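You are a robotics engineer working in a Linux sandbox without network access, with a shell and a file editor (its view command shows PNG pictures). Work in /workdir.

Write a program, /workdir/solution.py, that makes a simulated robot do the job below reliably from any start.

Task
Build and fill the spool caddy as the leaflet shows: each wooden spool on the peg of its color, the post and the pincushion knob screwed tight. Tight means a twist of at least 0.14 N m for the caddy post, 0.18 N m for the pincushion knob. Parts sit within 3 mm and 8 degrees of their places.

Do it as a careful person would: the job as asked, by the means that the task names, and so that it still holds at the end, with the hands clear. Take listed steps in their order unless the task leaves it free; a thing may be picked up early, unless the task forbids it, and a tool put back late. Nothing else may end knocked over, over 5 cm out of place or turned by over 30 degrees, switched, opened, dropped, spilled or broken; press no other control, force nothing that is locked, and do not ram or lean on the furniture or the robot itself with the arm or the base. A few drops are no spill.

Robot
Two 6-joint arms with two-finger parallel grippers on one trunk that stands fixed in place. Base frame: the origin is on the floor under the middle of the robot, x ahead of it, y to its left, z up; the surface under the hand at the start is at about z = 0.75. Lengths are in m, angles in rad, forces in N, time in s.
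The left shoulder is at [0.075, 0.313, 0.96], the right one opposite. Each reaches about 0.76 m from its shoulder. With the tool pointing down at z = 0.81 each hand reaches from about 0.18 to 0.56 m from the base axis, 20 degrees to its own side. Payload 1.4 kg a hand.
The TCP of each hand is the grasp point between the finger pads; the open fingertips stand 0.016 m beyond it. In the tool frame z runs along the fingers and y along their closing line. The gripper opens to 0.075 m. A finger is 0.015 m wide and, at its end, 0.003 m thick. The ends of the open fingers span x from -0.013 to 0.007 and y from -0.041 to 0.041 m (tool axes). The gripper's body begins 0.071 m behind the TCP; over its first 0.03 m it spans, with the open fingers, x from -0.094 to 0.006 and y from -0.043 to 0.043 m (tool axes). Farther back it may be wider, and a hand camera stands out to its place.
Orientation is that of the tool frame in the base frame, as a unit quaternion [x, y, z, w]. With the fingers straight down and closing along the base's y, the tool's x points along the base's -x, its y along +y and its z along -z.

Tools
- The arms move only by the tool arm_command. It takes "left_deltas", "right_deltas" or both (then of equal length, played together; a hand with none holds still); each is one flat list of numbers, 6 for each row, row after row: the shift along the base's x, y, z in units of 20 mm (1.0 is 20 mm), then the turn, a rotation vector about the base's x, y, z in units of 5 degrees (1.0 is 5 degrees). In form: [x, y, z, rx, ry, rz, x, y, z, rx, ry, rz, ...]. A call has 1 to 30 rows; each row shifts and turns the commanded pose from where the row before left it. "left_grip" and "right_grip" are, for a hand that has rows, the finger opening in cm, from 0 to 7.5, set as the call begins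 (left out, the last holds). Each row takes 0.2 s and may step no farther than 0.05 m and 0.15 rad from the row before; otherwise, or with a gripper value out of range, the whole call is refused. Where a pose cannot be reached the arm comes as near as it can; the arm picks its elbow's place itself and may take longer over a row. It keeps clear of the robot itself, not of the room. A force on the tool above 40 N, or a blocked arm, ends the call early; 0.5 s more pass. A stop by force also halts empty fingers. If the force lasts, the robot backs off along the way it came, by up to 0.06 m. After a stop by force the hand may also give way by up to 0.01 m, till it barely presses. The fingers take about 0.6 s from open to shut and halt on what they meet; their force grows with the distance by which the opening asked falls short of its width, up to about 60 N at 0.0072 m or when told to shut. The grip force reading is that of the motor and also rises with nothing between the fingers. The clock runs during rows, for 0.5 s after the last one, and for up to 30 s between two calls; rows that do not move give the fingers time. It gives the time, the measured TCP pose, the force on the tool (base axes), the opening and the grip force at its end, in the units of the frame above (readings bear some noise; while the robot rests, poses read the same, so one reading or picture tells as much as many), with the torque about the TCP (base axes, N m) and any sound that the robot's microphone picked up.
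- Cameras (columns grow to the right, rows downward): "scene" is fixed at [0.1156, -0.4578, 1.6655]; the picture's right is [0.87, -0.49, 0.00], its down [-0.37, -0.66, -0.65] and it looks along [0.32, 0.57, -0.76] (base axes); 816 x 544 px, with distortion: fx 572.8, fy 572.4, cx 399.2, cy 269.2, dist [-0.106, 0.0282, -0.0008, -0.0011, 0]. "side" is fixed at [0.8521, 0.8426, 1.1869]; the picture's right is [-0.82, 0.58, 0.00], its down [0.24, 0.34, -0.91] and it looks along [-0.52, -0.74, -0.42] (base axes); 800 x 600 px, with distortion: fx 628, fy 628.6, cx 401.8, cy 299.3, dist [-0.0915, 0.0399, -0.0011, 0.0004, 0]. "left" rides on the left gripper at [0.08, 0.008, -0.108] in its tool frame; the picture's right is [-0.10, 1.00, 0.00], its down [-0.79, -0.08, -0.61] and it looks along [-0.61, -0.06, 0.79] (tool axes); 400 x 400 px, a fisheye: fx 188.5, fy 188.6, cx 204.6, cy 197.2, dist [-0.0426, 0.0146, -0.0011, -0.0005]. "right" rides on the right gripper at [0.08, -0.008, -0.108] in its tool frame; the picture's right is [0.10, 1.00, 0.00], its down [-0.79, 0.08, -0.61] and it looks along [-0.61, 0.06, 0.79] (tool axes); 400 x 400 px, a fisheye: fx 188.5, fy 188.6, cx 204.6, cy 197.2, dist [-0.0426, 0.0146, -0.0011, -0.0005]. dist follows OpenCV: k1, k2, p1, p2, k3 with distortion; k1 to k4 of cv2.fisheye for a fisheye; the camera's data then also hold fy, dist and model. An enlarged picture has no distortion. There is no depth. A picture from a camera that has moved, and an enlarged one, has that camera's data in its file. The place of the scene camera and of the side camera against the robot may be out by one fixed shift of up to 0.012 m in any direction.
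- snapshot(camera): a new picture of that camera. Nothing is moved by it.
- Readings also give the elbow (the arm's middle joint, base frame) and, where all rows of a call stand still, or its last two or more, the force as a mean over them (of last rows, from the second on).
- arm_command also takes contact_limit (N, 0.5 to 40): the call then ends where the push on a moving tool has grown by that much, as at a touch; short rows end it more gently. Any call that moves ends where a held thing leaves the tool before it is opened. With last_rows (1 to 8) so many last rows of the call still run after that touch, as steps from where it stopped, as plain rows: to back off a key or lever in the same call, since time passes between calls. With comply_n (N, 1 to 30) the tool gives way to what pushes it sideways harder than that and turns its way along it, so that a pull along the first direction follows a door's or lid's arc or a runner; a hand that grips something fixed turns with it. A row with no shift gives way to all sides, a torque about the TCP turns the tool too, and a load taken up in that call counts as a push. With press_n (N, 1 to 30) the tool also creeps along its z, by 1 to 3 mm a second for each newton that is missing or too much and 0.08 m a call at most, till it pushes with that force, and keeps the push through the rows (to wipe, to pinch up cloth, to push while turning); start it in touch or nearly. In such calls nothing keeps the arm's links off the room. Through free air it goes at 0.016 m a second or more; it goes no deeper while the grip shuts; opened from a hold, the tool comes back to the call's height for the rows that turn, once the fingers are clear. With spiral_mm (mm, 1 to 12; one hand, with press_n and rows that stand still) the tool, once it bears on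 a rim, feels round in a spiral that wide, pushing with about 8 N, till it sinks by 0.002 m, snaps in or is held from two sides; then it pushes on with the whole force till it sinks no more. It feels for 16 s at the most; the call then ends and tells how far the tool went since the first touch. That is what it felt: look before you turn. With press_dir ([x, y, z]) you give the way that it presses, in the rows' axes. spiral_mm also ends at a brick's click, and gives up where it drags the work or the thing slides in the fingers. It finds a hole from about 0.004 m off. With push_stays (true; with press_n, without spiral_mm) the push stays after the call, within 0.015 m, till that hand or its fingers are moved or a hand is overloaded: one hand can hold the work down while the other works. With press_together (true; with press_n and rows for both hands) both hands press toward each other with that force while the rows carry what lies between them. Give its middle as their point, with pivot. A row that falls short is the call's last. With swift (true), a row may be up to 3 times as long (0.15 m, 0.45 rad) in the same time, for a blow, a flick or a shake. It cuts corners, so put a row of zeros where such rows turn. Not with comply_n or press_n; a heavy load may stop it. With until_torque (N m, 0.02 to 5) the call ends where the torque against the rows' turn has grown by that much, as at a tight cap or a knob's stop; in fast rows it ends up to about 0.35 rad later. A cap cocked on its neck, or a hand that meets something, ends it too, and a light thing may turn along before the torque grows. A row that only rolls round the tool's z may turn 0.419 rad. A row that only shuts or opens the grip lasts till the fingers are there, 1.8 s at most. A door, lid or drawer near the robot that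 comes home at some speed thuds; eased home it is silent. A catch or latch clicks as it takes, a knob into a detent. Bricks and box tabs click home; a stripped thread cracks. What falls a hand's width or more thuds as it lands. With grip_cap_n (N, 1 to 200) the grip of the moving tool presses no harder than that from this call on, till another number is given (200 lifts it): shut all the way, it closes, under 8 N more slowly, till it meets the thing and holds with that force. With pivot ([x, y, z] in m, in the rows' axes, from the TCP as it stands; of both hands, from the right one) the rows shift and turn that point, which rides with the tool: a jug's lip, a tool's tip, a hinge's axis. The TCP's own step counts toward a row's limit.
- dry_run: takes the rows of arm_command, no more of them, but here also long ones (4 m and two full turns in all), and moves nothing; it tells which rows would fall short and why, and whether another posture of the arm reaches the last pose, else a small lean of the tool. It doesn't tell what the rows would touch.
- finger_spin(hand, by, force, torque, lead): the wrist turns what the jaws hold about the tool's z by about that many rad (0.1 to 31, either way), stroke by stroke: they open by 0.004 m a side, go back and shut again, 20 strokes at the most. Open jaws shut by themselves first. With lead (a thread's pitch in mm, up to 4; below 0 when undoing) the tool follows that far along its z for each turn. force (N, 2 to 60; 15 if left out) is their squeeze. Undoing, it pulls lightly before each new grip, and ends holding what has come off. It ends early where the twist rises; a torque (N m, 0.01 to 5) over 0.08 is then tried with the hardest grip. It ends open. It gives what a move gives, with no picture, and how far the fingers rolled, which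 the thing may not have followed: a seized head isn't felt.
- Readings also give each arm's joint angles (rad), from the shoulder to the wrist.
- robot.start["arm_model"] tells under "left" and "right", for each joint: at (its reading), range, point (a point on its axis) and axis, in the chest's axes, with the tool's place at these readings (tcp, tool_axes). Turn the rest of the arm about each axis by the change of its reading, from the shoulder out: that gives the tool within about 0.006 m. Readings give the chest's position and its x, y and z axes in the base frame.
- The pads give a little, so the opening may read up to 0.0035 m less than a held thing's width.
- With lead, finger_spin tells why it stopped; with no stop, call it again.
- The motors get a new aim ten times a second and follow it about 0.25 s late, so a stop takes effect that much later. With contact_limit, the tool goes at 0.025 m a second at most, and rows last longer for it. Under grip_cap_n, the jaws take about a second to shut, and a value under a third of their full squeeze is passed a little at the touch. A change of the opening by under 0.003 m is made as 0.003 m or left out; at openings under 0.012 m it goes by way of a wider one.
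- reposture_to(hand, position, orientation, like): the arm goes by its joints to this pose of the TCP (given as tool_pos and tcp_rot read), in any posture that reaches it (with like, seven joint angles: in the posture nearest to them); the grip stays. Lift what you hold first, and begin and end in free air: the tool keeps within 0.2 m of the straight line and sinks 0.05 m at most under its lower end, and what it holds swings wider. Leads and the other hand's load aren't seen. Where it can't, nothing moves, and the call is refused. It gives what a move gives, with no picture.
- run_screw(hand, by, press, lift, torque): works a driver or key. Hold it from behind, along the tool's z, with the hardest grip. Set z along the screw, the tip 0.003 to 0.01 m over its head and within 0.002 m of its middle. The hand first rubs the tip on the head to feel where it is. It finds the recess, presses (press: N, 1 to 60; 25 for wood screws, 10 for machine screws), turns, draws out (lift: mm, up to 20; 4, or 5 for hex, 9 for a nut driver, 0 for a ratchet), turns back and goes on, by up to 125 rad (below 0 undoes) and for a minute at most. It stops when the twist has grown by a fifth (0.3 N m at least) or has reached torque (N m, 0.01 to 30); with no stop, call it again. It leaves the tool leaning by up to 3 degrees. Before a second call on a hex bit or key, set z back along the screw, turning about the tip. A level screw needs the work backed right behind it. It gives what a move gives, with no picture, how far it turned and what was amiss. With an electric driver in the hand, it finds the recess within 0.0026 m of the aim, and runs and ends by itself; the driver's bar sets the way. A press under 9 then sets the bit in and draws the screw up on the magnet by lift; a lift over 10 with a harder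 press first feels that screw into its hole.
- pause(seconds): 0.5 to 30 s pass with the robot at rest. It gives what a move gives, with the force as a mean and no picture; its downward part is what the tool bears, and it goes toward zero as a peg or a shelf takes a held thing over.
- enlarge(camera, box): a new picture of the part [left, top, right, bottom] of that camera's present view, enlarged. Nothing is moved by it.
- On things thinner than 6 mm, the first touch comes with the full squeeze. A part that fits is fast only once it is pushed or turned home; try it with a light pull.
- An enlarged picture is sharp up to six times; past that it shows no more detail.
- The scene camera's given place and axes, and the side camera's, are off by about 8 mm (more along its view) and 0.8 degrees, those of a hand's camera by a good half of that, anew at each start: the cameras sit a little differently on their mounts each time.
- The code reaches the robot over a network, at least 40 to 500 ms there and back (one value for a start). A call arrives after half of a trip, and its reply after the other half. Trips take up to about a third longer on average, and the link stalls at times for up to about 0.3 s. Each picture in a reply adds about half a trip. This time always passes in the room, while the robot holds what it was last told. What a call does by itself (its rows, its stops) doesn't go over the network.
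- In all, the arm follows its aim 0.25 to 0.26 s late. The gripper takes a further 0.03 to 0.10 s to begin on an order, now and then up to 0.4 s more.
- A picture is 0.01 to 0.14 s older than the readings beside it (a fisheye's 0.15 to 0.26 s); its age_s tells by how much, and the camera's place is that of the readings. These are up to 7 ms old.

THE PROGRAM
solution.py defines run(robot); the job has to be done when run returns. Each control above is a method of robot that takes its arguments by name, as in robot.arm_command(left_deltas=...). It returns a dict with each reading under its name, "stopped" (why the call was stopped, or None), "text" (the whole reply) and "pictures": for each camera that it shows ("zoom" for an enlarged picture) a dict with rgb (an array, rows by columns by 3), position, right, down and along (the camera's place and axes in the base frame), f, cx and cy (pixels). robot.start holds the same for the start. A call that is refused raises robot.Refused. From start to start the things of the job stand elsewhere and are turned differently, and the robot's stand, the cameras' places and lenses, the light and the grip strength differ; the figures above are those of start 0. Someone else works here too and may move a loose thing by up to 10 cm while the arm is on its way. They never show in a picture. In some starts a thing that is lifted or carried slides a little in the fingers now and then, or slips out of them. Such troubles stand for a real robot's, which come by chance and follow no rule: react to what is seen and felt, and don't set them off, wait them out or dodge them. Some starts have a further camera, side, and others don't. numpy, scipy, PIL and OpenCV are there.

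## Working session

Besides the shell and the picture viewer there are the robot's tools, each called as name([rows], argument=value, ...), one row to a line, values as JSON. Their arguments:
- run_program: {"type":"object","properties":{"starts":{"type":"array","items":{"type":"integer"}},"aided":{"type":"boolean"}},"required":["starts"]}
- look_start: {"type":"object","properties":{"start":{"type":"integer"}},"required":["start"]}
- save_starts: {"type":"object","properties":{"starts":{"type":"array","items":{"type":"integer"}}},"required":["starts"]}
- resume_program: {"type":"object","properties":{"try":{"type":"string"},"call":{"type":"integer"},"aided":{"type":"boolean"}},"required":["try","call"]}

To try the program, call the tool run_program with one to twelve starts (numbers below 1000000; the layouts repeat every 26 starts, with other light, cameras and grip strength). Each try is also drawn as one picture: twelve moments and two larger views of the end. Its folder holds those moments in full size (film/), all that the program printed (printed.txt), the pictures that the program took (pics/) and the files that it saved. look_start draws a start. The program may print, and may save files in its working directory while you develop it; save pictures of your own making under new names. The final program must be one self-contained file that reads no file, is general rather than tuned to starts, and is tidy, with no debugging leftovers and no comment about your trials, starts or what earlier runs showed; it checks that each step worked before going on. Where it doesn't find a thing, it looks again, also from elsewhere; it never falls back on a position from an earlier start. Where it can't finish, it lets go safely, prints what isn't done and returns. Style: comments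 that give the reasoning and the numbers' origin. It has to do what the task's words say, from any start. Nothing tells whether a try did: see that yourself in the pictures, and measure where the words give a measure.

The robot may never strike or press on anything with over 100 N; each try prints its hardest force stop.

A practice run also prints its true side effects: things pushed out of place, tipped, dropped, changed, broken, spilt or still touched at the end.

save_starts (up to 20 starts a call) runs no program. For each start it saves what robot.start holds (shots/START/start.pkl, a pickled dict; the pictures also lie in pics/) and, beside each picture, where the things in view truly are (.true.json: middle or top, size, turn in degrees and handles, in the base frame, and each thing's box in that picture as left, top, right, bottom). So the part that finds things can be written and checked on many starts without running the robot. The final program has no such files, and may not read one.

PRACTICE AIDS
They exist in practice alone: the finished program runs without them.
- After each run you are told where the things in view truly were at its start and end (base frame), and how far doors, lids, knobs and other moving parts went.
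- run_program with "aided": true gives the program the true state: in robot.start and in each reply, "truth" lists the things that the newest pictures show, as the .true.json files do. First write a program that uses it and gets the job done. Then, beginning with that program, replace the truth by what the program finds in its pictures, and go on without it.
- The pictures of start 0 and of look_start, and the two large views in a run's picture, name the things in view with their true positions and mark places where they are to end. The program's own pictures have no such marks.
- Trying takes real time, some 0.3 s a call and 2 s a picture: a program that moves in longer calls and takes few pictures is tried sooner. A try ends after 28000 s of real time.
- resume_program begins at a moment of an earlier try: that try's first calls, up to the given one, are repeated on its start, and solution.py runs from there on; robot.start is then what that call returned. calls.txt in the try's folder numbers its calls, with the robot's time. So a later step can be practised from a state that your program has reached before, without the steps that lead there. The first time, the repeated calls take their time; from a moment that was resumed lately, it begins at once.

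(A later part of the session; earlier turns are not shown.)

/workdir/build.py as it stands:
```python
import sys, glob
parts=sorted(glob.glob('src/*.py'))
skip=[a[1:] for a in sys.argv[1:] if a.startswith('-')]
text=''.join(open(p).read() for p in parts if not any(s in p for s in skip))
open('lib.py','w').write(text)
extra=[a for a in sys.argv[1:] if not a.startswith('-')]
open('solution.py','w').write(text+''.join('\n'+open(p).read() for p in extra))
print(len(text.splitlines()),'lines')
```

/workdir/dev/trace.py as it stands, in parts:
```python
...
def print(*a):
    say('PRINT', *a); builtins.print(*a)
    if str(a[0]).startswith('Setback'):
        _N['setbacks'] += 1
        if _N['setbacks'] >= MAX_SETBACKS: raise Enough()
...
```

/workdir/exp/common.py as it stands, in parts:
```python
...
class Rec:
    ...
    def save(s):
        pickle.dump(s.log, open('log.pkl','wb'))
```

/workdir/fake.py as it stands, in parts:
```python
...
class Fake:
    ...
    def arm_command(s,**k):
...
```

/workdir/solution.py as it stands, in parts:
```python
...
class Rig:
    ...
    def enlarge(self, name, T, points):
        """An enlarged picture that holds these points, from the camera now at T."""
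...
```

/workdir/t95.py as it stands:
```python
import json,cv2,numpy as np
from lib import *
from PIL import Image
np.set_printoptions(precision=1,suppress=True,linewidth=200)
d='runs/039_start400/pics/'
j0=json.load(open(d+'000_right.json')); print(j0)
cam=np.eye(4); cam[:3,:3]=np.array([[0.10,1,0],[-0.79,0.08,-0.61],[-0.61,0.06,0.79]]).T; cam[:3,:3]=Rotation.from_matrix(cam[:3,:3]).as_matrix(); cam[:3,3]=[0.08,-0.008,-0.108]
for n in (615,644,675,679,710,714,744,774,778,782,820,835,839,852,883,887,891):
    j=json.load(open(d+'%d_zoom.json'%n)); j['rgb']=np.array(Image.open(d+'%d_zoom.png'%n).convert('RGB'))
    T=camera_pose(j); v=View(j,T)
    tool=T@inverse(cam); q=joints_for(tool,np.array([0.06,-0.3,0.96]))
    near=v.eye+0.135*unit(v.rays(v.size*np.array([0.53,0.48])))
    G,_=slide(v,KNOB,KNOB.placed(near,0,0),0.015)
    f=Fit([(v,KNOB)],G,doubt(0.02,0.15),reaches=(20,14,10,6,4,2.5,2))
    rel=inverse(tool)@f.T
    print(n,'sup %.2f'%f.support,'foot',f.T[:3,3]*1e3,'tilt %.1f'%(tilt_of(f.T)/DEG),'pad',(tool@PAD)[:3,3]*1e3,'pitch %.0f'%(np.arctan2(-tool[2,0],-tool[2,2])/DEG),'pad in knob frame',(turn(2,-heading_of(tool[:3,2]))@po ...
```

```bash
cd /workdir && ls runs/039_start400/pics | grep png | wc -l; ls runs/039_start400/pics | grep png | sed -n '600,620p' | tr '\n' ' '; python3 - <<'E'
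L=[l.split() for l in open('runs/039_start400/calls.txt')]
print(L[:3])
n=0; m={}
for l in L:
    if len(l)>3 and l[3] in('enlarge','snapshot'):
        n+=1; m[n]=int(l[0])
print(n)
print([(k,m[k]) for k in (615,644,675,679,710,714,744,774,778,782,820,835,839,852,883,887,891) if k in m])
for l in L[m[615]-6:m[615]+14]: print(' '.join(l))
E
python3 t95.py | tail -17
```

```text
1091
173_zoom.png 174_zoom.png 175_zoom.png 176_zoom.png 177_zoom.png 178_zoom.png 179_zoom.png 180_zoom.png 181_zoom.png 182_zoom.png 183_zoom.png 184_zoom.png 185_zoom.png 186_zoom.png 187_zoom.png 191_zoom.png 192_zoom.png 193_zoom.png 194_zoom.png 195_zoom.png 196_zoom.png [['1', '0.8', 's', 'reposture_to'], ['2', '1.8', 's', 'reposture_to'], ['3', '5.2', 's', 'arm_command']]
1087
[(615, 1016), (644, 1071), (675, 1102), (679, 1106), (710, 1137), (714, 1141), (744, 1171), (774, 1201), (778, 1205), (782, 1209), (820, 1247), (835, 1262), (839, 1267), (852, 1280), (883, 1313), (887, 1318), (891, 1322)]
1011 1596.7 s arm_command
1012 1598.7 s arm_command
1013 1598.9 s enlarge
1014 1599.4 s enlarge
1015 1599.8 s enlarge
1016 1600.2 s enlarge
1017 1602.2 s reposture_to
1018 1607.3 s arm_command
1019 1607.6 s enlarge
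1020 1610.5 s arm_command
1021 1612.0 s arm_command
1022 1614.0 s arm_command
1023 1614.2 s enlarge
1024 1620.4 s arm_command
1025 1620.7 s enlarge
1026 1621.1 s enlarge
1027 1621.5 s enlarge
1028 1622.0 s enlarge
1029 1623.8 s arm_command
1030 1625.5 s arm_command
615 sup 0.77 foot [ 751.7 -182.1  734.3] tilt 6.6 pad [ 753.5 -170.8  818.5] pitch 55 pad in knob frame [ 3.5 10.9 84.1] q [ 19.7 130.3 -93.1  23.3  -4.2  -4.5]
644 sup 0.74 foot [ 752.9 -181.9  733.7] tilt 6.3 pad [ 766.8 -171.9  817.4] pitch 59 pad in knob frame [15.3  8.  83.6] q [ 19.2 133.1 -93.1  13.4  -4.   -4.3]
675 sup 0.22 foot [ 735.9 -179.2  746.8] tilt 6.1 pad [ 755.1 -167.9  810.7] pitch 57 pad in knob frame [20.6  8.5 64. ] q [ 20.3 130.6 -89.1  16.9  -5.1  -4. ]
679 sup 0.76 foot [ 754.1 -178.6  733.6] tilt 6.2 pad [ 762.2 -169.8  810.4] pitch 58 pad in knob frame [ 9.3  7.6 76.8] q [ 19.7 133.  -91.6  14.2  -4.4  -4.3]
710 sup 0.26 foot [ 737.5 -173.3  743.8] tilt 3.0 pad [ 752.  -164.9  805.3] pitch 55 pad in knob frame [15.5  6.2 61.5] q [ 20.8 132.2 -91.9  20.4  -5.2  -3.8]
714 sup 0.73 foot [ 752.2 -172.6  733.7] tilt 6.1 pad [ 758.7 -164.4  806.7] pitch 58 pad in knob frame [ 7.5  7.2 73. ] q [ 20.7 131.9 -88.1  12.2  -5.3  -4. ]
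744 sup 0.67 foot [ 748.7 -168.2  733.3] tilt 5.9 pad [ 758.5 -154.8  817.6] pitch 60 pad in knob frame [13.5  9.6 84.3] q [ 18.2 129.  -84.8   9.3  12.3 -12.3]
774 sup 0.71 foot [ 750.9 -162.8  733.8] tilt 5.7 pad [ 756.5 -149.7  813. ] pitch 58 pad in knob frame [ 9.5 10.5 79.1] q [ 19.1 133.1 -94.   17.9  11.7 -12.6]
778 sup 0.66 foot [ 752.6 -162.8  733.3] tilt 6.0 pad [ 764.4 -152.7  817.1] pitch 59 pad in knob frame [14.4  5.7 83.8] q [ 18.4 135.1 -97.2  16.   12.4 -12.8]
782 sup 0.67 foot [ 748.  -163.2  733.2] tilt 5.7 pad [ 757.2 -154.9  815. ] pitch 59 pad in knob frame [11.4  5.  81.8] q [ 18.3 129.2 -84.8   9.9  12.3 -12.7]
820 sup 0.73 foot [ 753.7 -160.   733.5] tilt 5.7 pad [ 757.9 -145.8  813.6] pitch 58 pad in knob frame [ 8.6 12.1 80.1] q [ 19.8 134.9 -97.6  19.5  11.  -12.4]
835 sup 0.25 foot [ 741.7 -163.5  742.4] tilt 3.8 pad [ 754.9 -147.8  808. ] pitch 57 pad in knob frame [17.6 10.6 65.6] q [ 19.6 133.6 -93.4  17.6  11.1 -12. ]
839 sup 0.65 foot [ 754.  -160.1  733.9] tilt 5.8 pad [ 758.1 -149.5  818.4] pitch 57 pad in knob frame [ 7.4  8.7 84.6] q [  19.1  135.  -100.5   23.1   11.6  -12.4]
852 sup 0.73 foot [ 748.7 -161.4  732.8] tilt 5.9 pad [ 760.5 -145.7  817.8] pitch 61 pad in knob frame [16.3 10.9 85. ] q [ 19.4 130.1 -85.4   6.7  12.4 -12. ]
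883 sup 0.70 foot [ 751.  -156.3  733.7] tilt 6.0 pad [ 756.8 -144.4  814.9] pitch 57 pad in knob frame [ 9.3  9.4 81.2] q [ 20.  134.4 -97.3  20.1  11.1 -12.3]
887 sup 0.67 foot [ 752.2 -156.2  733.6] tilt 5.9 pad [ 760.8 -145.9  814.2] pitch 59 pad in knob frame [11.5  6.9 80.6] q [ 19.5 135.  -96.7  16.6  11.5 -11.9]
891 sup 0.68 foot [ 752.3 -155.6  733.8] tilt 5.7 pad [ 754.9 -147.2  808.3] pitch 57 pad in knob frame [ 5.3  7.1 74.5] q [ 19.7 134.9 -96.8  20.5  11.1 -12.6]
```

```bash
cd /workdir && ls runs/039_start400/pics | grep png | sed 's/_.*//' | sort -n | tail -3; python3 - <<'E'
import json,os
L=[l.split() for l in open('runs/039_start400/calls.txt')]
nums=sorted(int(f.split('_')[0]) for f in os.listdir('runs/039_start400/pics') if f.endswith('png') and not f.startswith('000'))
calls=[int(l[0]) for l in L if l[3] in('enlarge','snapshot')]
print(len(nums),len(calls)); m=dict(zip(nums,calls))
print([(k,m[k]) for k in (615,644,675,679,710,714,744,774,778,782,820,835,839,852,883,887,891) if k in m])
for k in (615,644):
  for l in L[m[k]-4:m[k]+12]: print(' '.join(l))
  print()
E
cat runs/039_start400/pics/615_zoom.json
```

```text
1594
1595
1596
1087 1087
[(615, 563), (644, 591), (675, 621), (679, 625), (710, 655), (714, 659), (744, 688), (774, 718), (778, 722), (782, 726), (820, 763), (835, 777), (839, 781), (852, 794), (883, 824), (887, 828), (891, 832)]
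560 905.8 s reposture_to
561 910.3 s arm_command
562 914.7 s arm_command
563 914.9 s enlarge
564 915.3 s enlarge
565 917.9 s arm_command
566 924.0 s arm_command
567 924.3 s enlarge
568 930.4 s enlarge
569 931.3 s enlarge
570 931.8 s enlarge
571 932.2 s enlarge
572 932.6 s enlarge
573 933.0 s enlarge
574 933.9 s enlarge
575 940.4 s enlarge

588 965.6 s reposture_to
589 970.2 s arm_command
590 974.5 s arm_command
591 974.8 s enlarge
592 975.2 s enlarge
593 979.7 s arm_command
594 981.3 s arm_command
595 983.2 s arm_command
596 988.8 s arm_command
597 989.1 s enlarge
598 996.5 s enlarge
599 997.4 s enlarge
600 997.8 s enlarge
601 998.2 s enlarge
602 998.7 s enlarge
603 999.1 s enlarge

{"position": [0.615, -0.2053, 0.8203], "right": [-0.2404, 0.9602, -0.1423], "down": [-0.0796, 0.1266, 0.9888], "along": [0.9674, 0.2491, 0.046], "f": 436.3, "cx": 210.5, "cy": 437.6, "age_s": 0.205}
```

```bash
cd /workdir && cat > dev/x21.py <<'E'
import pickle
def run(robot):
    r = robot.start
    out = []
    def show(tag, r):
        print(tag, {k: r[k] for k in r if k.startswith('right') or k in ('clock', 'stopped')})
        for t in r.get('truth', []):
            if 'knob' in t['name'] or 'base' in t['name']: print('   ', t)
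        out.append((tag, {k: v for k, v in r.items()}))
    show('start', r)
    show('right', robot.snapshot(camera='right'))
    show('zoom', robot.enlarge(camera='right', box=[120, 100, 300, 280]))
    for cam in ('scene', 'side'):
        try:
            r = robot.snapshot(camera=cam); show(cam, r)
            k = [t for t in r['truth'] if 'knob' in t['name']]
            if k:
                b = k[0]['box']; b = b[cam] if isinstance(b, dict) else b
                cx, cy = (b[0] + b[2]) / 2, (b[1] + b[3]) / 2
                show(cam + ' zoom', robot.enlarge(camera=cam, box=[cx - 60, cy - 50, cx + 60, cy + 40]))
        except Exception as e: print(cam, repr(e))
    show('grip', robot.arm_command(right_deltas=[0] * 30, right_grip=3.0))
    show('zoom2', robot.enlarge(camera='right', box=[120, 100, 300, 280]))
    pickle.dump(out, open('out.pkl', 'wb'))
E
cp dev/x21.py solution.py; grep -n "KNOB" src/20_shapes.py src/30_vision.py src/35_finding.py src/55_world.py | head -20
```

```text
src/20_shapes.py:121:KNOB = Shape((0, 0, [(0, 12), (3.2, 12, 'hole'), (3.2, 0, 'hole'), (15.8, 0, 'walnut'), (15.8, 13, 'walnut'),
src/20_shapes.py:162:KNOB_KIND = Kind('pincushion knob', KNOB, 'cushion', [(0, 0, 16, 0, 15), (0, 0, 23, 15, 33), (0, 0, 18, 33, 44)],
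src/55_world.py:92:        self.knob = Thing(KNOB_KIND, [Seat(tier, shift(z=0.0177), 0.0122)], thread=0.006, press=2.0)
```

resume_program(try="039_start400", call=593, aided=true)

```text
start 400: the program ran to its end; ended at 984 s after 6 calls; force stops 0; side effects: sc knob is still touched; picture: runs/040_start400/film.png
truly, at the start (base frame, m): caddy base middle [0.544, 0.101, 0.775], turned -98.0 degrees; green wooden spool middle [0.515, 0.408, 0.779], turned -172.0 degrees; white wooden spool middle [0.47, 0.315, 0.779], turned 180.0 degrees; red wooden spool middle [0.317, 0.155, 0.77], turned -33.0 degrees; purple wooden spool middle [0.446, 0.373, 0.779], turned -63.0 degrees; yellow wooden spool middle [0.53, 0.315, 0.779], turned 180.0 degrees; blue wooden spool middle [0.572, 0.45, 0.77], turned 71.0 degrees; orange wooden spool middle [0.298, 0.418, 0.77], turned 97.0 degrees; upper caddy tier middle [0.498, -0.105, 0.769], turned -90.0 degrees; pink-wound steel bobbin middle [0.465, -0.205, 0.765], turned 180.0 degrees; pink-wound steel bobbin middle [0.515, -0.205, 0.765], turned 180.0 degrees; pink-wound steel bobbin middle [0.323, 0.015, 0.756], turned 67.0 degrees; brass thimble middle [0.63, -0.332, 0.761], turned 3.0 degrees; caddy post middle [0.303, 0.216, 0.764], turned -43.0 degrees; pincushion knob middle [0.745, -0.172, 0.772], turned 64.0 degrees; spool board middle [0.53, 0.315, 0.754], turned -90.0 degrees
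truly, at the end (base frame, m): caddy base middle [0.534, 0.102, 0.775], turned 137.0 degrees; green wooden spool middle [0.473, 0.078, 0.79], turned 148.0 degrees; white wooden spool middle [0.6, 0.096, 0.79], turned 157.0 degrees; red wooden spool middle [0.579, 0.15, 0.79], turned 26.0 degrees; purple wooden spool middle [0.571, 0.046, 0.79], turned -45.0 degrees; yellow wooden spool middle [0.477, 0.135, 0.79], turned 158.0 degrees; blue wooden spool middle [0.514, 0.038, 0.79], turned 28.0 degrees; orange wooden spool middle [0.525, 0.167, 0.79], turned 93.0 degrees; upper caddy tier middle [0.534, 0.102, 0.861], turned -43.0 degrees; pink-wound steel bobbin middle [0.465, -0.205, 0.765], turned 180.0 degrees; pink-wound steel bobbin middle [0.515, -0.205, 0.765], turned 180.0 degrees; pink-wound steel bobbin middle [0.323, 0.015, 0.756], turned 67.0 degrees; brass thimble middle [0.63, -0.332, 0.761], turned 3.0 degrees; caddy post middle [0.534, 0.102, 0.825], turned 72.0 degrees; pincushion knob middle [0.743, -0.167, 0.772], turned 60.0 degrees; bobbin board middle [0.54, -0.145, 0.758], turned -90.0 degrees
entre': [0.745, -0.172, 0.772], 'size': [0.046, 0.046, 0.045], 'yaw': 64.0, 'tilt': 0, 'foot_top_z': [0.75, 0.795]}
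right {'stopped': None}
    {'name': 'caddy base', 'centre': [0.534, 0.102, 0.775], 'size': [0.176, 0.176, 0.05], 'yaw': 137.0, 'tilt': 0, 'foot_top_z': [0.75, 0.8]}
    {'name': 'pincushion knob', 'centre': [0.745, -0.172, 0.772], 'size': [0.046, 0.046, 0.045], 'yaw': 64.0, 'tilt': 0, 'foot_top_z': [0.75, 0.795]}
zoom {'stopped': None}
    {'name': 'caddy base', 'centre': [0.534, 0.102, 0.775], 'size': [0.176, 0.176, 0.05], 'yaw': 137.0, 'tilt': 0, 'foot_top_z': [0.75, 0.8]}
    {'name': 'pincushion knob', 'centre': [0.745, -0.172, 0.772], 'size': [0.046, 0.046, 0.045], 'yaw': 64.0, 'tilt': 0, 'foot_top_z': [0.75, 0.795]}
scene {'stopped': None}
    {'name': 'caddy base', 'centre': [0.534, 0.102, 0.775], 'size': [0.176, 0.176, 0.05], 'yaw': 137.0, 'tilt': 0, 'foot_top_z': [0.75, 0.8]}
    {'name': 'pincushion knob', 'centre': [0.745, -0.172, 0.772], 'size': [0.046, 0.046, 0.045], 'yaw': 64.0, 'tilt': 0, 'foot_top_z': [0.75, 0.795]}
scene KeyError('box')
side {'stopped': None}
    {'name': 'caddy base', 'centre': [0.534, 0.102, 0.775], 'size': [0.176, 0.176, 0.05], 'yaw': 137.0, 'tilt': 0, 'foot_top_z': [0.75, 0.8]}
    {'name': 'pincushion knob', 'centre': [0.745, -0.172, 0.772], 'size': [0.046, 0.046, 0.045], 'yaw': 64.0, 'tilt': 0, 'foot_top_z': [0.75, 0.795]}
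side KeyError('box')
grip {'stopped': None, 'clock': 983.1, 'right_tool_pos': [0.7615, -0.1716, 0.7822], 'right_tcp_rot': [-0.095, 0.859, 0.022, 0.503], 'right_force': [0.0, 0.6, 3.1], 'right_mean force': [-0.7, 1.02, 3.64], 'right_moment': [0.0, 0.08, -0.1], 'right_opening': 0.0296, 'right_finger_force': 0.8, 'right_joint angles': [0.192, 1.419, 0.0, 0.639, 0.028, 1.604, -0.049], 'right_elbow': [0.3361, -0.246, 1.0001], "right joints allow a turn about the tool's z of": [2.094, -1.92]}
    {'name': 'caddy base', 'centre': [0.534, 0.102, 0.775], 'size': [0.176, 0.176, 0.05], 'yaw': 137.0, 'tilt': 0, 'foot_top_z': [0.75, 0.8]}
    {'name': 'pincushion knob', 'centre': [0.743, -0.167, 0.772], 'size': [0.046, 0.046, 0.045], 'yaw': 60.0, 'tilt': 0, 'foot_top_z': [0.75, 0.795]}
zoom2 {'stopped': None}
    {'name': 'caddy base', 'centre': [0.534, 0.102, 0.775], 'size': [0.176, 0.176, 0.05], 'yaw': 137.0, 'tilt': 0, 'foot_top_z': [0.75, 0.8]}
    {'name': 'pincushion knob', 'centre': [0.743, -0.167, 0.772], 'size': [0.046, 0.046, 0.045], 'yaw': 60.0, 'tilt': 0, 'foot_top_z': [0.75, 0.795]}
```

```bash
cd /workdir && python3 build.py && cmp solution.py runs/039_start400/solution.py && echo restored; head -c 1500 runs/040_start400/printed.txt; ls runs/040_start400/pics runs/040_start400; sed -n 118,126p src/20_shapes.py; sed -n 140,175p src/20_shapes.py; python3 - <<'E'
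from PIL import Image
import glob
fs=sorted(f for f in glob.glob('runs/040_start400/pics/*.png'))
print(fs[-8:])
E
```

```text
2495 lines
restored
start {'stopped': None, 'clock': 979.7, 'right_tool_pos': [0.7567, -0.171, 0.7778], 'right_tcp_rot': [-0.093, 0.865, 0.02, 0.493], 'right_force': [0.3, 1.7, 5.0], 'right_mean force': [0.12, 1.28, 4.67], 'right_moment': [-0.15, 0.93, -0.21], 'right_opening': 0.0595, 'right_finger_force': 0.0, 'right_joint angles': [0.195, 1.414, 0.0, 0.648, 0.051, 1.613, -0.042], 'right_elbow': [0.335, -0.2451, 1.0012], "right joints allow a turn about the tool's z of": [2.094, -1.92]}
    {'name': 'caddy base', 'centre': [0.534, 0.102, 0.775], 'size': [0.176, 0.176, 0.05], 'yaw': 137.0, 'tilt': 0, 'foot_top_z': [0.75, 0.8]}
    {'name': 'pincushion knob', 'centre': [0.745, -0.172, 0.772], 'size': [0.046, 0.046, 0.045], 'yaw': 64.0, 'tilt': 0, 'foot_top_z': [0.75, 0.795]}
right {'stopped': None}
    {'name': 'caddy base', 'centre': [0.534, 0.102, 0.775], 'size': [0.176, 0.176, 0.05], 'yaw': 137.0, 'tilt': 0, 'foot_top_z': [0.75, 0.8]}
    {'name': 'pincushion knob', 'centre': [0.745, -0.172, 0.772], 'size': [0.046, 0.046, 0.045], 'yaw': 64.0, 'tilt': 0, 'foot_top_z': [0.75, 0.795]}
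zoom {'stopped': None}
    {'name': 'caddy base', 'centre': [0.534, 0.102, 0.775], 'size': [0.176, 0.176, 0.05], 'yaw': 137.0, 'tilt': 0, 'foot_top_z': [0.75, 0.8]}
    {'name': 'pincushion knob', 'centre': [0.745, -0.172, 0.772], 'size': [0.046, 0.046, 0.045], 'yaw': 64.0, 'tilt': 0, 'foot_top_z': [0.75, 0.795]}
scene {'stopped': None}
    {'name': 'caddy base', 'centre': [0.534, 0.102, 0.775], 'size': [0.176, 0.17runs/040_start400:
calls.txt
film
film.png
out.pkl
pics
printed.txt
solution.py

runs/040_start400/pics:
648_right.json
648_right.png
649_zoom.json
649_zoom.png
650_scene.json
650_scene.png
651_side.json
651_side.png
653_zoom.json
653_zoom.png
    (0, 0, [(3.27, 0), (52.9, 0, 'walnut'), (52.9, 6.4, 'walnut'), (52.5, 6.8, 'walnut'), (13.33, 6.8, 'walnut'),
            (13.33, 17.7, 'walnut'), (3.27, 17.7, 'walnut'), (3.27, 0, 'hole')]),
    *[(*pin, [(2.7, 6.8), (2.7, 19.2, 'beech'), (1.7, 20.8, 'beech'), (0, 20.8, 'beech')]) for pin in PINS])
KNOB = Shape((0, 0, [(0, 12), (3.2, 12, 'hole'), (3.2, 0, 'hole'), (15.8, 0, 'walnut'), (15.8, 13, 'walnut'),
                     (22.95, 17.7, 'walnut'), (22.95, 27.7, 'walnut'), (21.7, 31.7, 'cushion'), (19.75, 35.8, 'cushion'),
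                     (14.4, 40.6, 'cushion'), (7.3, 43.8, 'cushion'), (0, 44.7, 'cushion')]))
THIMBLE = Shape((0, 0, [(0, 19), (6.3, 17, 'brass'), (8.4, 0, 'brass'), (9.55, 0, 'brass'), (9.55, 1.95, 'brass'),
                        (8.88, 3.3, 'brass'), (7.14, 17.6, 'brass'), (5, 20.85, 'brass'), (0, 20.85, 'brass')]))
BOBBIN = Shape((0, 0, [(3.1, 0), (10.29, 0, 'steel'), (10.29, 1.05, 'steel'), (9.39, 1.05, 'steel'), (9.39, 10.5, 'pink'),

@dataclass(eq=False)
class Kind:
    name: str
    shape: Shape
    colour: str                 # the finish by which it is spotted
    bulk: list                  # cylinders that hold it: (x, y, radius, from, to), in mm
    grips: list = ()            # where the pads may take it: (height, width) in mm, and the planner's cost for that
    girth: float = 0.0          # what the open fingers have to pass, in mm
    either_end: bool = False    # it is the same upside down
    support: float = 0.5        # share of its edges that a true sighting shows at least


# Grip heights keep the fingertips, which reach 8 mm below the pads' middle, off what the part stands on;
# the high, costly ones are for a hand that has to lie flat. Walnut on walnut and steel on the grey
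# table show few edges, hence the lower shares.
BASE_KIND = Kind('caddy base', BASE, 'walnut', [(0, 0, 88, 0, 19), (0, 0, 2.5, 20, 34)]
                 + [(*peg, 3, 20, 49.4) for peg in PEGS.values()])
POST_KIND = Kind('caddy post', POST, 'walnut', [(0, 0, 15, 0, 18), (0, 0, 12, 18, 70), (0, 0, 14, 70, 80), (0, 0, 3, 80, 110)],
                 [(48, 24, 0), (35, 24, 0.15), (76, 27.8, 0.3)], 30)
TIER_KIND = Kind('upper tier', TIER, 'walnut', [(0, 0, 53, 0, 5.8), (0, 0, 13.3, 6.8, 17.7)]
                 + [(*pin, 2.7, 6.8, 20.8) for pin in PINS], [(16.3, 26.7, 0)], 26.7, support=0.45)
KNOB_KIND = Kind('pincushion knob', KNOB, 'cushion', [(0, 0, 16, 0, 15), (0, 0, 23, 15, 33), (0, 0, 18, 33, 44)],
                 [(24, 45.9, 0), (28, 45.9, 0.8)], 46, support=0.35)
BOBBIN_KIND = Kind('bobbin', BOBBIN, 'pink', [(0, 0, 10.3, 0, 11.6)], [(9.5, 20.6, 0), (12, 20.6, 0.8)], 20.6, True, 0.4)
THIMBLE_KIND = Kind('thimble', THIMBLE, 'brass', [(0, 0, 9.5, 0, 4), (0, 0, 8.5, 4, 20.9)],
                    [(12, 16.2, 0), (10, 16.8, 0.15), (16, 15.2, 0.8)], 19)
SPOOL_KINDS = {colour: Kind(f'{colour} spool', spool_shape(colour), colour, [(0, 0, 14.9, 0, 40.2)],
                            [(27, 29.2, 0), (20, 28.6, 0.15), (34, 29.7, 0.3)], 29.7, True) for colour in PEG_COLOURS}


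class Outline:
    """Straight edges, as lines through lists of corners."""

    def __init__(self, *outlines):
        self.outlines = outlines
['runs/040_start400/pics/648_right.png', 'runs/040_start400/pics/649_zoom.png', 'runs/040_start400/pics/650_scene.png', 'runs/040_start400/pics/651_side.png', 'runs/040_start400/pics/653_zoom.png']
```

```bash
cd /workdir && python3 - <<'E'
from PIL import Image
d='runs/040_start400/pics/'
a=[Image.open(d+f).convert('RGB') for f in ('648_right.png','649_zoom.png','653_zoom.png','650_scene.png','651_side.png')]
print([i.size for i in a])
M=Image.new('RGB',(1800,1200))
for i in range(3): M.paste(a[i].resize((600,600)),(600*i,0))
M.paste(a[3],(0,600)); M.paste(a[4],(900,600))
M.save('v400.png')
E
grep -n "def holding" -B2 -A8 src/40_arm.py; grep -n "^PAD\|^FINGER\|^LEAD_IN\|^REACH" -B3 -A2 src/*.py
```

```text
[(400, 400), (400, 400), (400, 400), (816, 544), (800, 600)]
153-
154-    @property
155:    def holding(self):
156-        """Whether something keeps the fingers from where they were told to go."""
157-        return self.opening > self.grip + 0.0025
158-
159-    def posture(self, T):
160-        """How the joints truly stand with the tool at T."""
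161-        return joints_for(inverse(self.askew) @ T, self.mount)
162-
163-    def solve(self, T):
src/20_shapes.py-199-
src/20_shapes.py-200-# A finger's outline as the hand's own camera sees it, in the tool frame (mm, y from the pad):
src/20_shapes.py-201-# along the straight edge to the tip, and back along the flared edge.
src/20_shapes.py:202:FINGER = np.array([(6.7, 19.4, -40.9), (6.0, 7.82, -12.4), (5.9, 3.02, 14.1), (6.0, 2.04, 15.1),
src/20_shapes.py-203-                   (4.57, 0.25, 16.05), (-8.94, -0.07, 12.15), (-34.7, 0.8, -20.9)]) * MM
src/20_shapes.py-204-
--
src/40_arm.py-14-# Friction and play make a joint stop short, by an amount that repeats only if it always arrives
src/40_arm.py-15-# slowly and from the same side. So exact moves begin at this offset from their goal: about 13 mm
src/40_arm.py-16-# above it, with the sideways shifts of shoulder and wrist cancelling.
src/40_arm.py:17:LEAD_IN = np.array([0.012, -0.028, -0.012, 0.032, -0.03, 0.024])
src/40_arm.py-18-# Commands less readings at rest (rad): a joint droops by DROOP for each N m of load, and friction stops it
src/40_arm.py-19-# short by FRICTION, and by DRAG more for each N m. Eased along, it goes in jerks of JERK.
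--
src/40_arm.py-24-STIFFNESS = np.array([80.0, 80.0, 80.0, 10.0, 10.0, 10.0])
src/40_arm.py-25-# How far the links usually give for each N m, and half the play of each gear (rad).
src/40_arm.py-26-USUAL_SAG, PLAY = np.array([0, 0.75, 1.4, 5.5, 7.0, 0]) * 1e-3, np.array([3.0, 1.3, 0.4, 0.7, 1.9, 1.0]) * 1e-3
src/40_arm.py:27:PAD = shift(z=0.010)        # the middle of what the pads bear on, in the tool frame
src/40_arm.py-28-WIDEST, REACH = 0.075, 0.79        # of the fingers, and of the fingertips from the shoulder
src/40_arm.py-29-
```

View /workdir/v400.png

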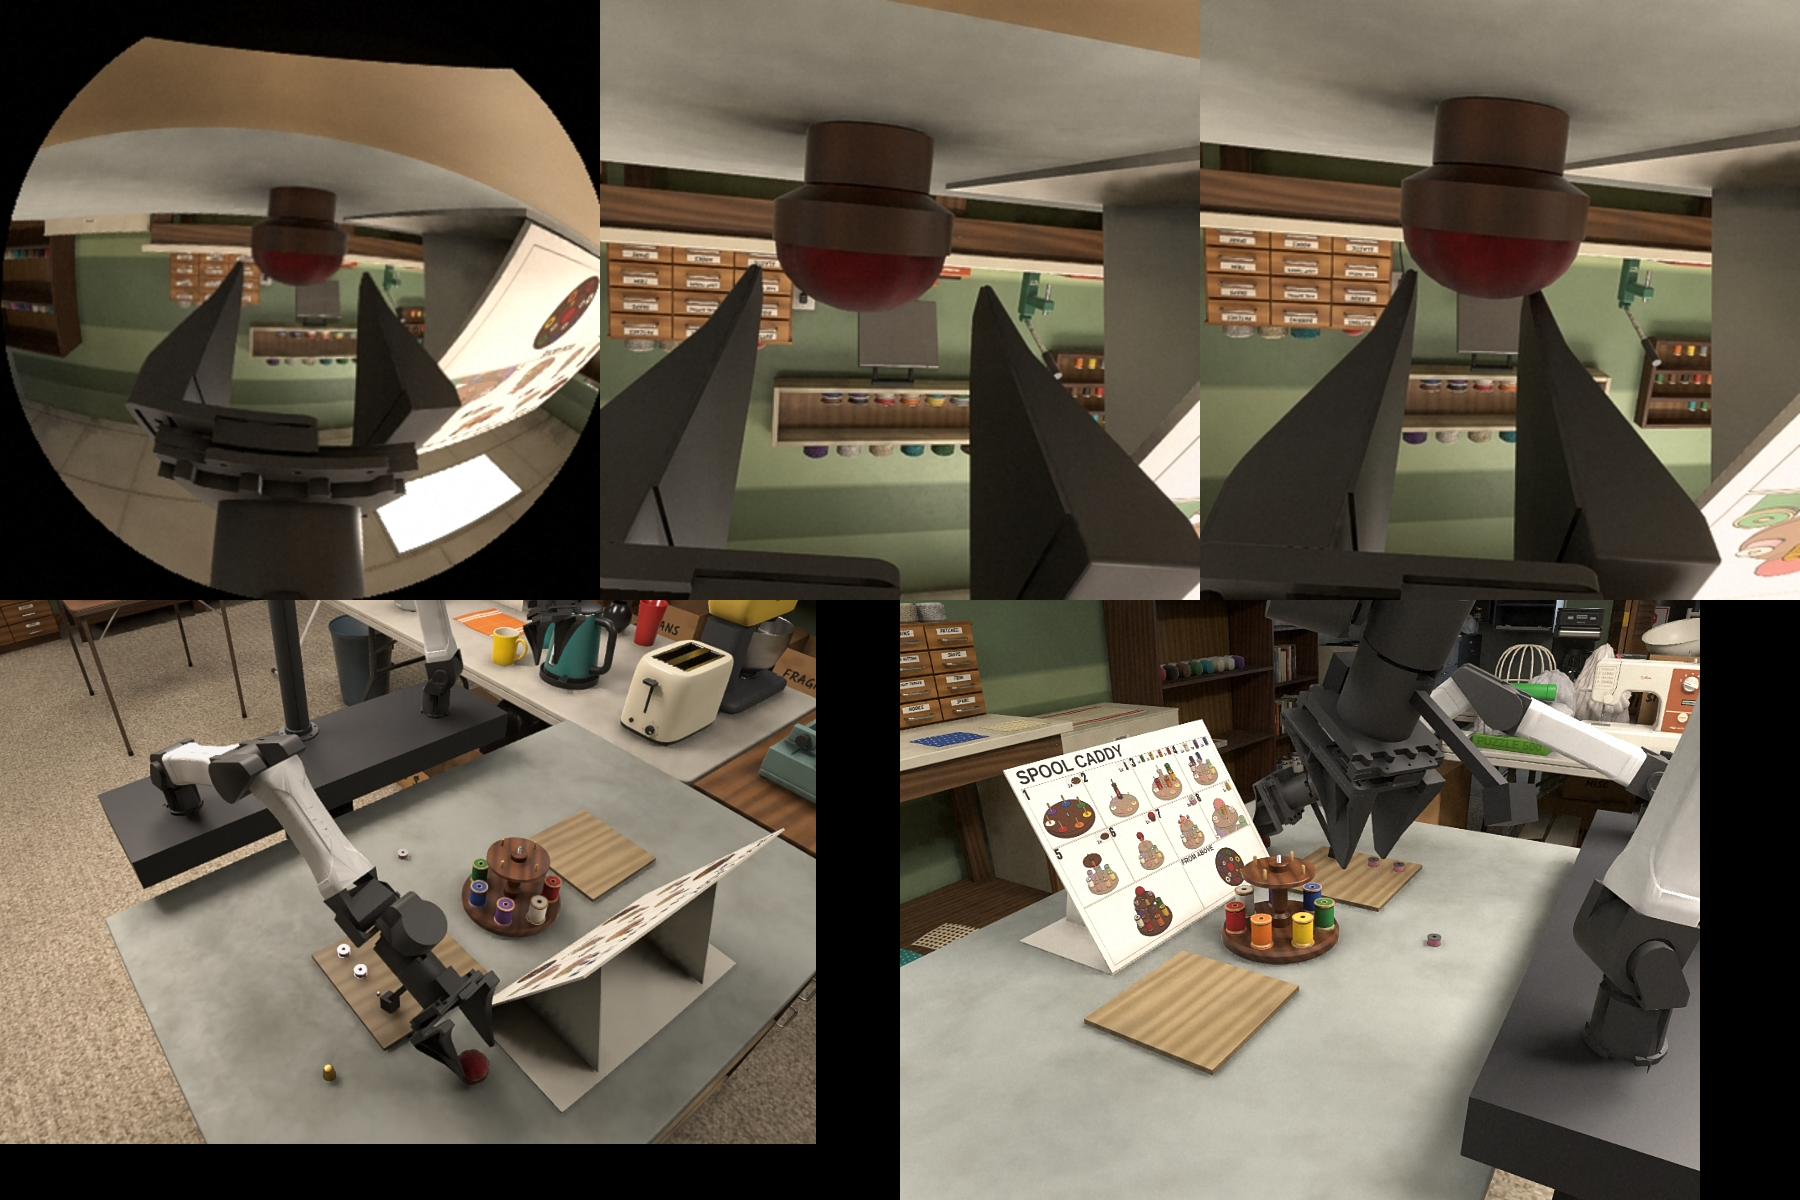

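```bash
cd /workdir && grep -n "def place_camera" -A28 src/45_calibration.py; grep -n "class Arm" -A62 src/40_arm.py | sed -n 1,110p; grep -n "def settled" -A32 src/55_world.py
```

```text
3:def place_camera(arm, views):
4-    """Finds the camera's true place on the hand from (view, outline) of the fingers at several openings."""
5-    guess, _ = slide(*views[-1], np.eye(4), 0.014)
6-    fit = Fit(views, guess, doubt(0.005, 0.007), reaches=(14, 10, 8, 6, 4, 3, 2, 2))
7-    if fit.support < 0.4:
8-        raise Trouble(f'the {arm.name} fingers are not to be made out')
9-    arm.camera = inverse(fit.T) @ arm.camera_read
10-
11-
12-def calibrate(arms, sightings, base):
13-    """Sets the arms' errors such that all sightings of the base agree, and gives its pose.
14-
15-    For each arm, a sighting holds its joints, the base's pose from the camera, and a weight.
16-    """
17-    sightings = [[np.array(column) for column in zip(*own)] for own in sightings]
18-    cameras = [arm.camera for arm in arms]
19-    # Likely sizes of the unknowns, in mm and mrad.
20-    size = 1e-3 * np.r_[25, 25, 2, 20, np.tile(np.r_[     # the base: x, y, z, yaw; then for each arm:
21-        12, 15, 12, 50, 40, 60,             # offsets
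22-        0, 0.4, 0.7, 1.5, 4, 1,             # sag, for each N m
23-        0.3, 0.3, 0.3, 5, 5, 5,             # the camera's place, beyond what the fingers showed
24-        8, 4, 4, 5, 8, 0], 2)]              # the arm's stand, which leans back by about 20 mrad
25-
26-    def adopt(x):
27-        x = x * size
28-        for arm, own, camera in zip(arms, x[4:].reshape(2, 4, 6), cameras):
29-            arm.offset, arm.sag = own[0], USUAL_SAG + own[1]
30-            arm.camera = inverse(nudged(np.eye(4), own[2])) @ camera
31-            arm.askew = nudged(pose(position=arm.mount) @ turn(1, -0.02), own[3]) @ pose(position=-arm.mount)
109:class Arm:
110-    """One arm: what its motors read, how its links truly stand, and what it was last told.
111-
112-    A joint truly stands at reading + offset + sag * load - PLAY * way, where way, from -1 to 1, tells
113-    which flank of the gear bears. The whole arm stands a little askew. Calibration finds these figures.
114-    """
115-
116-    def __init__(self, name, start):
117-        self.name, self.side = name, 1 if name == 'left' else -1
118-        self.mount = np.array([0.06, 0.3 * self.side, 0.96])
119-        self.offset, self.sag, self.askew = np.zeros(6), USUAL_SAG, np.eye(4)
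120-        self.way = np.ones(6)
121-        self.bias, self.stiction = np.zeros(6), np.zeros(6)     # what jogs have shown the lead to lack, both ways alike and opposed
122-        self.note(start)
123-        self.told, self.goal = self.read(self.q), self.q
124-        self.camera_read = inverse(self.told) @ camera_pose(start['pictures'][name])
125-        self.camera = self.camera_read      # its true place on the hand, once that is measured
126-        self.grip = self.opening
127-        # At home the hand is drawn back and high, out of the other's way, and its camera overlooks the table.
128-        home = pose(position=self.mount) @ turn(2, 0.45 * self.side) @ shift(0.24, 0, 0.08)
129-        self.home = joints_for(home @ tool_facing(-0.9 * self.side, 28 * DEG), self.mount)
130-
131-    def note(self, reply):
132-        rotation = Rotation.from_quat(reply[self.name + '_tcp_rot']).as_matrix()
133-        self.q = joints_for(pose(rotation, reply[self.name + '_tool_pos']), self.mount)
134-        self.opening, self.force, self.moment = (np.array(reply[self.name + key]) for key in ('_opening', '_force', '_moment'))
135-
136-    def read(self, q):
137-        return links(q, self.mount)[-1]
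138-
139-    def bent(self, q):
140-        return q + self.offset + self.sag * gravity_load(q)
141-
142-    def true(self, q):
143-        return self.askew @ self.read(self.bent(q))
144-
145-    @property
146-    def now(self):
147-        """The reading with the play taken out: what goals are given in."""
148-        return self.q - PLAY * self.way
149-
150-    @property
151-    def tool(self):
152-        return self.true(self.now)
153-
154-    @property
155-    def holding(self):
156-        """Whether something keeps the fingers from where they were told to go."""
157-        return self.opening > self.grip + 0.0025
158-
159-    def posture(self, T):
160-        """How the joints truly stand with the tool at T."""
161-        return joints_for(inverse(self.askew) @ T, self.mount)
162-
163-    def solve(self, T):
164-        q = self.posture(T) - self.offset
165-        return q - self.sag * gravity_load(q)
166-
167-    def margin(self, q):
168-        """How far (rad) the tightest joint is inside its range."""
169-        return np.minimum(q - JOINT_LOW, JOINT_HIGH - q).min(-1)
170-
171-    def within(self, q):
173:    def settled(self, kind, T, eye):
174-        """A part's measured pose, put right by what is known: it stands straight and on the ground."""
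175-        shape, axis = kind.shape, T[:3, 2] * (-1 if kind.either_end and T[2, 2] < 0 else 1)
176-        tilt, middle = np.arccos(np.clip(axis[2], -1, 1)), shape.middle(T)
177-        T = shape.placed(middle, yaw_of(T)) if tilt < 7 * DEG else shape.placed(middle, heading_of(axis), tilt)
178-        rims, (distance, height) = carry(T, shape.rims), (length(eye - middle), (eye - middle)[2])
179-        # One picture tells the distance to about 1 % from close by and 4 % from a metre off, and a camera's
180-        # height is known to 1.5 mm. Each gives way in its measure.
181-        unsure = (0.006 + 0.03 * distance) * height
182-        share = unsure ** 2 / (unsure ** 2 + (1.5 * MM) ** 2)
183-        for ground, deeper in (self.ground(rims), 0.0), (self.ground(middle), 0.015):
184-            above = (rims[:, 2] - ground).min()
185-            if max(above, -above - deeper) < 3 * MM + 0.04 * height:
186-                along = lowered(pose(position=middle), eye, above)[:3, 3] - middle
187-                return pose(position=share * along - (1 - share) * above * UP) @ T
188-        return T
```

```bash
cd /workdir && for d in runs/*_start10 runs/*_start36 runs/*_start62 runs/*_start88 runs/*_start114 runs/*_start140 runs/*_start166; do [ -f $d/say.txt ] && { echo == $d; grep -n -A7 "plan knob" $d/say.txt | cut -c1-220 | head -24; }; done; grep -h "sunk" runs/03[4-7]_*/say.txt | awk '{print $NF}' | python3 -c "
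import sys,numpy as np
a=np.array([float(x) for x in sys.stdin]); print(len(a), np.percentile(a,[0,1,5,50,95,99,100]))"
```

```text
== runs/027_start10
140:[664 1131] plan knob [ 757 -160  772] t0 NONE
141-[664 1131] PRINT Setback: no hand can get at the pincushion knob.
142:[672 1140] plan knob [ 757 -160  772] t0 NONE
143:[672 1140] plan knob [ 757 -160  772] t0 NONE
144-[672 1140] PRINT Setback: no hand can get at the pincushion knob.
145:[678 1140] plan knob [ 757 -160  772] t0 NONE
146:[678 1140] plan knob [ 757 -160  772] t0 NONE
147-[678 1140] PRINT Setback: no hand can get at the pincushion knob.
148:[684 1140] plan knob [ 757 -160  772] t0 NONE
149:[684 1140] plan knob [ 757 -160  772] t0 NONE
150-[684 1140] PRINT Setback: no hand can get at the pincushion knob.
151:[690 1140] plan knob [ 757 -160  772] t0 right cost 10.72 seat pitch 60 open 60 q [ 0.2   1.39 -0.88  0.11 -0.05 -0.04] cpu 0.60
152-[693 1176]   hover [ 0.09 -3.05  0.  ] [ 757 -163  772] t0 ok
153-[694 1179]   down err [0.21 1.21 2.27] F [-0.1  0.3  3. ]
154-[695 1181] PRINT Setback: the fingers missed the pincushion knob.
155-[702 1188] plan bobbin [335  20 756] t0 left cost 1.71 seat pitch 40 open 35 q [-0.81  0.45  0.83 -0.41 -0.06  0.02] cpu 1.42
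156-[704 1200]   hover [0.29 0.65 0.  ] [335  20 756] t0 ok
157-[705 1204]   down err [ 1.97 -1.05  1.73] F [1.2 0.  3.7]
158-[708 1207]   held [-0.09  0.07 -1.42] swing 0.3 open 19.1/11.6 sup 0.72
== runs/028_start10
== runs/029_start10
132:[522 780] plan knob [ 757 -162  772] t0 NONE
133-[522 780] PRINT Setback: no hand can get at the pincushion knob.
134:[530 788] plan knob [ 757 -162  772] t0 NONE
135:[530 788] plan knob [ 757 -162  772] t0 NONE
136-[530 788] PRINT Setback: no hand can get at the pincushion knob.
137:[536 788] plan knob [ 757 -162  772] t0 NONE
138:[536 788] plan knob [ 757 -162  772] t0 NONE
139-[536 788] PRINT Setback: no hand can get at the pincushion knob.
140:[542 788] plan knob [ 757 -162  772] t0 NONE
141:[542 788] plan knob [ 757 -162  772] t0 NONE
142-[542 788] PRINT Setback: no hand can get at the pincushion knob.
143:[548 788] plan knob [ 757 -162  772] t0 right cost 8.36 stage [0.4  0.08] t0 pitch 60 open 60 q [ 0.2   1.45 -0.99  0.15 -0.05 -0.05] cpu 12.90
144-[551 837]   hover [10.18  1.82  0.  ] [ 767 -161  772] t0 REPLAN
145:[551 837] plan knob [ 767 -161  772] t0 NONE
146:[551 837] plan knob [ 767 -161  772] t0 NONE
147-[551 837] PRINT Setback: no hand can get at the pincushion knob.
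148-[554 846] PRINT Setback: the right arm was stopped: stopped in row 23 (right hand): the arm was blocked; the commanded pose is now the measured one.
149:[561 848] plan knob [ 757 -162  772] t0 right cost 7.27 stage [0.4  0.16] t0 pitch 60 open 60 q [ 0.2   1.44 -0.98  0.16 -0.05 -0.05] cpu 12.29
150-[564 873]   hover [10.35  1.69  0.  ] [ 767 -161  772] t0 REPLAN
151:[564 873] plan knob [ 767 -161  772] t0 NONE
152:[564 873] plan knob [ 767 -161  772] t0 NONE
153-[564 873] PRINT Setback: no hand can get at the pincushion knob.
154:[572 881] plan knob [ 757 -162  772] t0 right cost 7.69 stage [0.4  0.12] t0 pitch 60 open 60 q [ 0.2   1.44 -0.98  0.15 -0.05 -0.05] cpu 13.76
155-[575 908]   hover [ 8.2   1.24 -5.85] [ 765 -161  766] t0 REPLAN
== runs/030_start10
126:[450 711] plan knob [ 757 -162  772] t0 NONE
127-[450 711] PRINT Setback: no hand can get at the pincushion knob.
128-[454 720]   tier yaw rel -0.2 [134.0, -46.0] abs 134.9
129:[459 720] plan knob [ 757 -162  772] t0 right cost 10.09 seat pitch 58 open 60 q [ 0.2   1.41 -0.96  0.19 -0.04 -0.05] cpu 0.65
130-[462 736]   hover [ 5.59  0.32 -9.91] [ 763 -162  762] t0 REPLAN
131:[462 736] plan knob [ 763 -162  762] t0 NONE
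132:[462 736] plan knob [ 763 -162  762] t0 NONE
133-[462 736] PRINT Setback: no hand can get at the pincushion knob.
134-[466 744]   tier yaw rel -0.2 [134.0, -46.0] abs 134.8
135:[471 744] plan knob [ 757 -162  772] t0 right cost 10.35 seat pitch 58 open 60 q [ 0.2   1.42 -0.96  0.19 -0.04 -0.05] cpu 0.57
136-[474 760]   hover [9.84 1.28 0.  ] [ 767 -161  772] t0 REPLAN
137:[474 760] plan knob [ 767 -161  772] t0 NONE
138:[474 760] plan knob [ 767 -161  772] t0 NONE
139-[474 760] PRINT Setback: no hand can get at the pincushion knob.
140-[478 768]   tier yaw rel -0.2 [134.0, -46.0] abs 134.8
141:[483 768] plan knob [ 757 -162  772] t0 right cost 10.39 seat pitch 58 open 60 q [ 0.2   1.41 -0.96  0.19 -0.04 -0.04] cpu 0.57
142-[486 782]   hover [9.58 1.29 0.  ] [ 767 -161  772] t0 REPLAN
143:[486 782] plan knob [ 767 -161  772] t0 NONE
144:[486 782] plan knob [ 767 -161  772] t0 NONE
145-[486 782] PRINT Setback: no hand can get at the pincushion knob.
146-[490 791]   tier yaw rel -0.2 [134.0, -46.0] abs 134.8
147-[509 791] search None True cpu 2.63 knob err [2 2 0] t0; bobbin err [ 1 -3  0] t0; bobbin err [ 2 -1  0] t0; bobbin err [ 2 -1  0] t0; thimble err [ 3  0 -1] t0
148:[509 791] plan knob [ 757 -162  772] t0 right cost 7.69 stage [0.4  0.12] t0 pitch 60 open 60 q [ 0.2   1.45 -0.99  0.15 -0.05 -0.05] cpu 13.15
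149-[512 823]   hover [9.99 1.38 0.  ] [ 767 -161  772] t0 REPLAN
== runs/031_start10
== runs/032_start10
== runs/033_start10
124:[464 728] plan knob [ 757 -162  772] t0 right cost 7.86 stage [0.4  0.12] t0 pitch 58 open 60 q [ 0.2   1.4  -0.96  0.2  -0.04 -0.04] cpu 21.68
125-[469 765]   hover [10.54  1.11  0.  ] [ 768 -161  772] t0 REPLAN sunk 0.8
126:[469 765] plan knob [ 768 -161  772] t0 NONE
127-[469 765] PRINT Setback: no hand can get at the pincushion knob.
128-[473 774]   tier yaw rel 0.3 [135.0, -45.0] abs 135.5
129:[478 774] plan knob [ 757 -162  772] t0 right cost 7.28 stage [ 0.44 -0.  ] t0 pitch 62 open 60 q [ 0.2   1.38 -0.87  0.07 -0.05 -0.05] cpu 21.69
130-[482 814]   hover [6.38 0.33 0.  ] [ 763 -162  772] t0 REPLAN sunk 1.4
131:[482 814] plan knob [ 763 -162  772] t0 right cost 10.02 stage [0.4  0.04] t0 pitch 60 open 60 q [ 0.19  1.41 -0.96  0.16 -0.04 -0.05] cpu 22.37
132-[485 842]   hover [4.53 0.83 0.  ] [ 768 -161  772] t0 REPLAN sunk 1.2
133:[485 842] plan knob [ 768 -161  772] t0 right cost 11.34 seat pitch 62 open 60 q [ 0.19  1.42 -0.95  0.11 -0.04 -0.05] cpu 0.72
134-[488 848]   hover [-0.5   0.13  0.  ] [ 767 -161  772] t0 ok sunk 1.1
135-[489 853]   down err [-0.65  0.1  -0.31] F [-2.9  0.1  3.3]
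136-[492 857]   held [2.26 0.85 1.03] swing 3.3 open 40.6/36.9 sup 0.49
137-[494 865]   held [-0.38  0.34  0.37] swing 1.3 open 40.6/36.9 sup 0.58
138-[496 865]   gauge [ 0.46  1.08 26.39] lean [ 0.2  -0.89  0.  ] ++ sup 0.65 dheld [-0.48  0.17  1.26]
139-[497 868]   aim 236:0.3@5 b [ 0.36 -0.03] s [0.21 0.02]
140-[500 874]   enter OK 2:0.4@-4 W:0.9@-6
614 [-2.1   -1.8   -1.4   -0.3    0.935  1.987  6.7  ]
```

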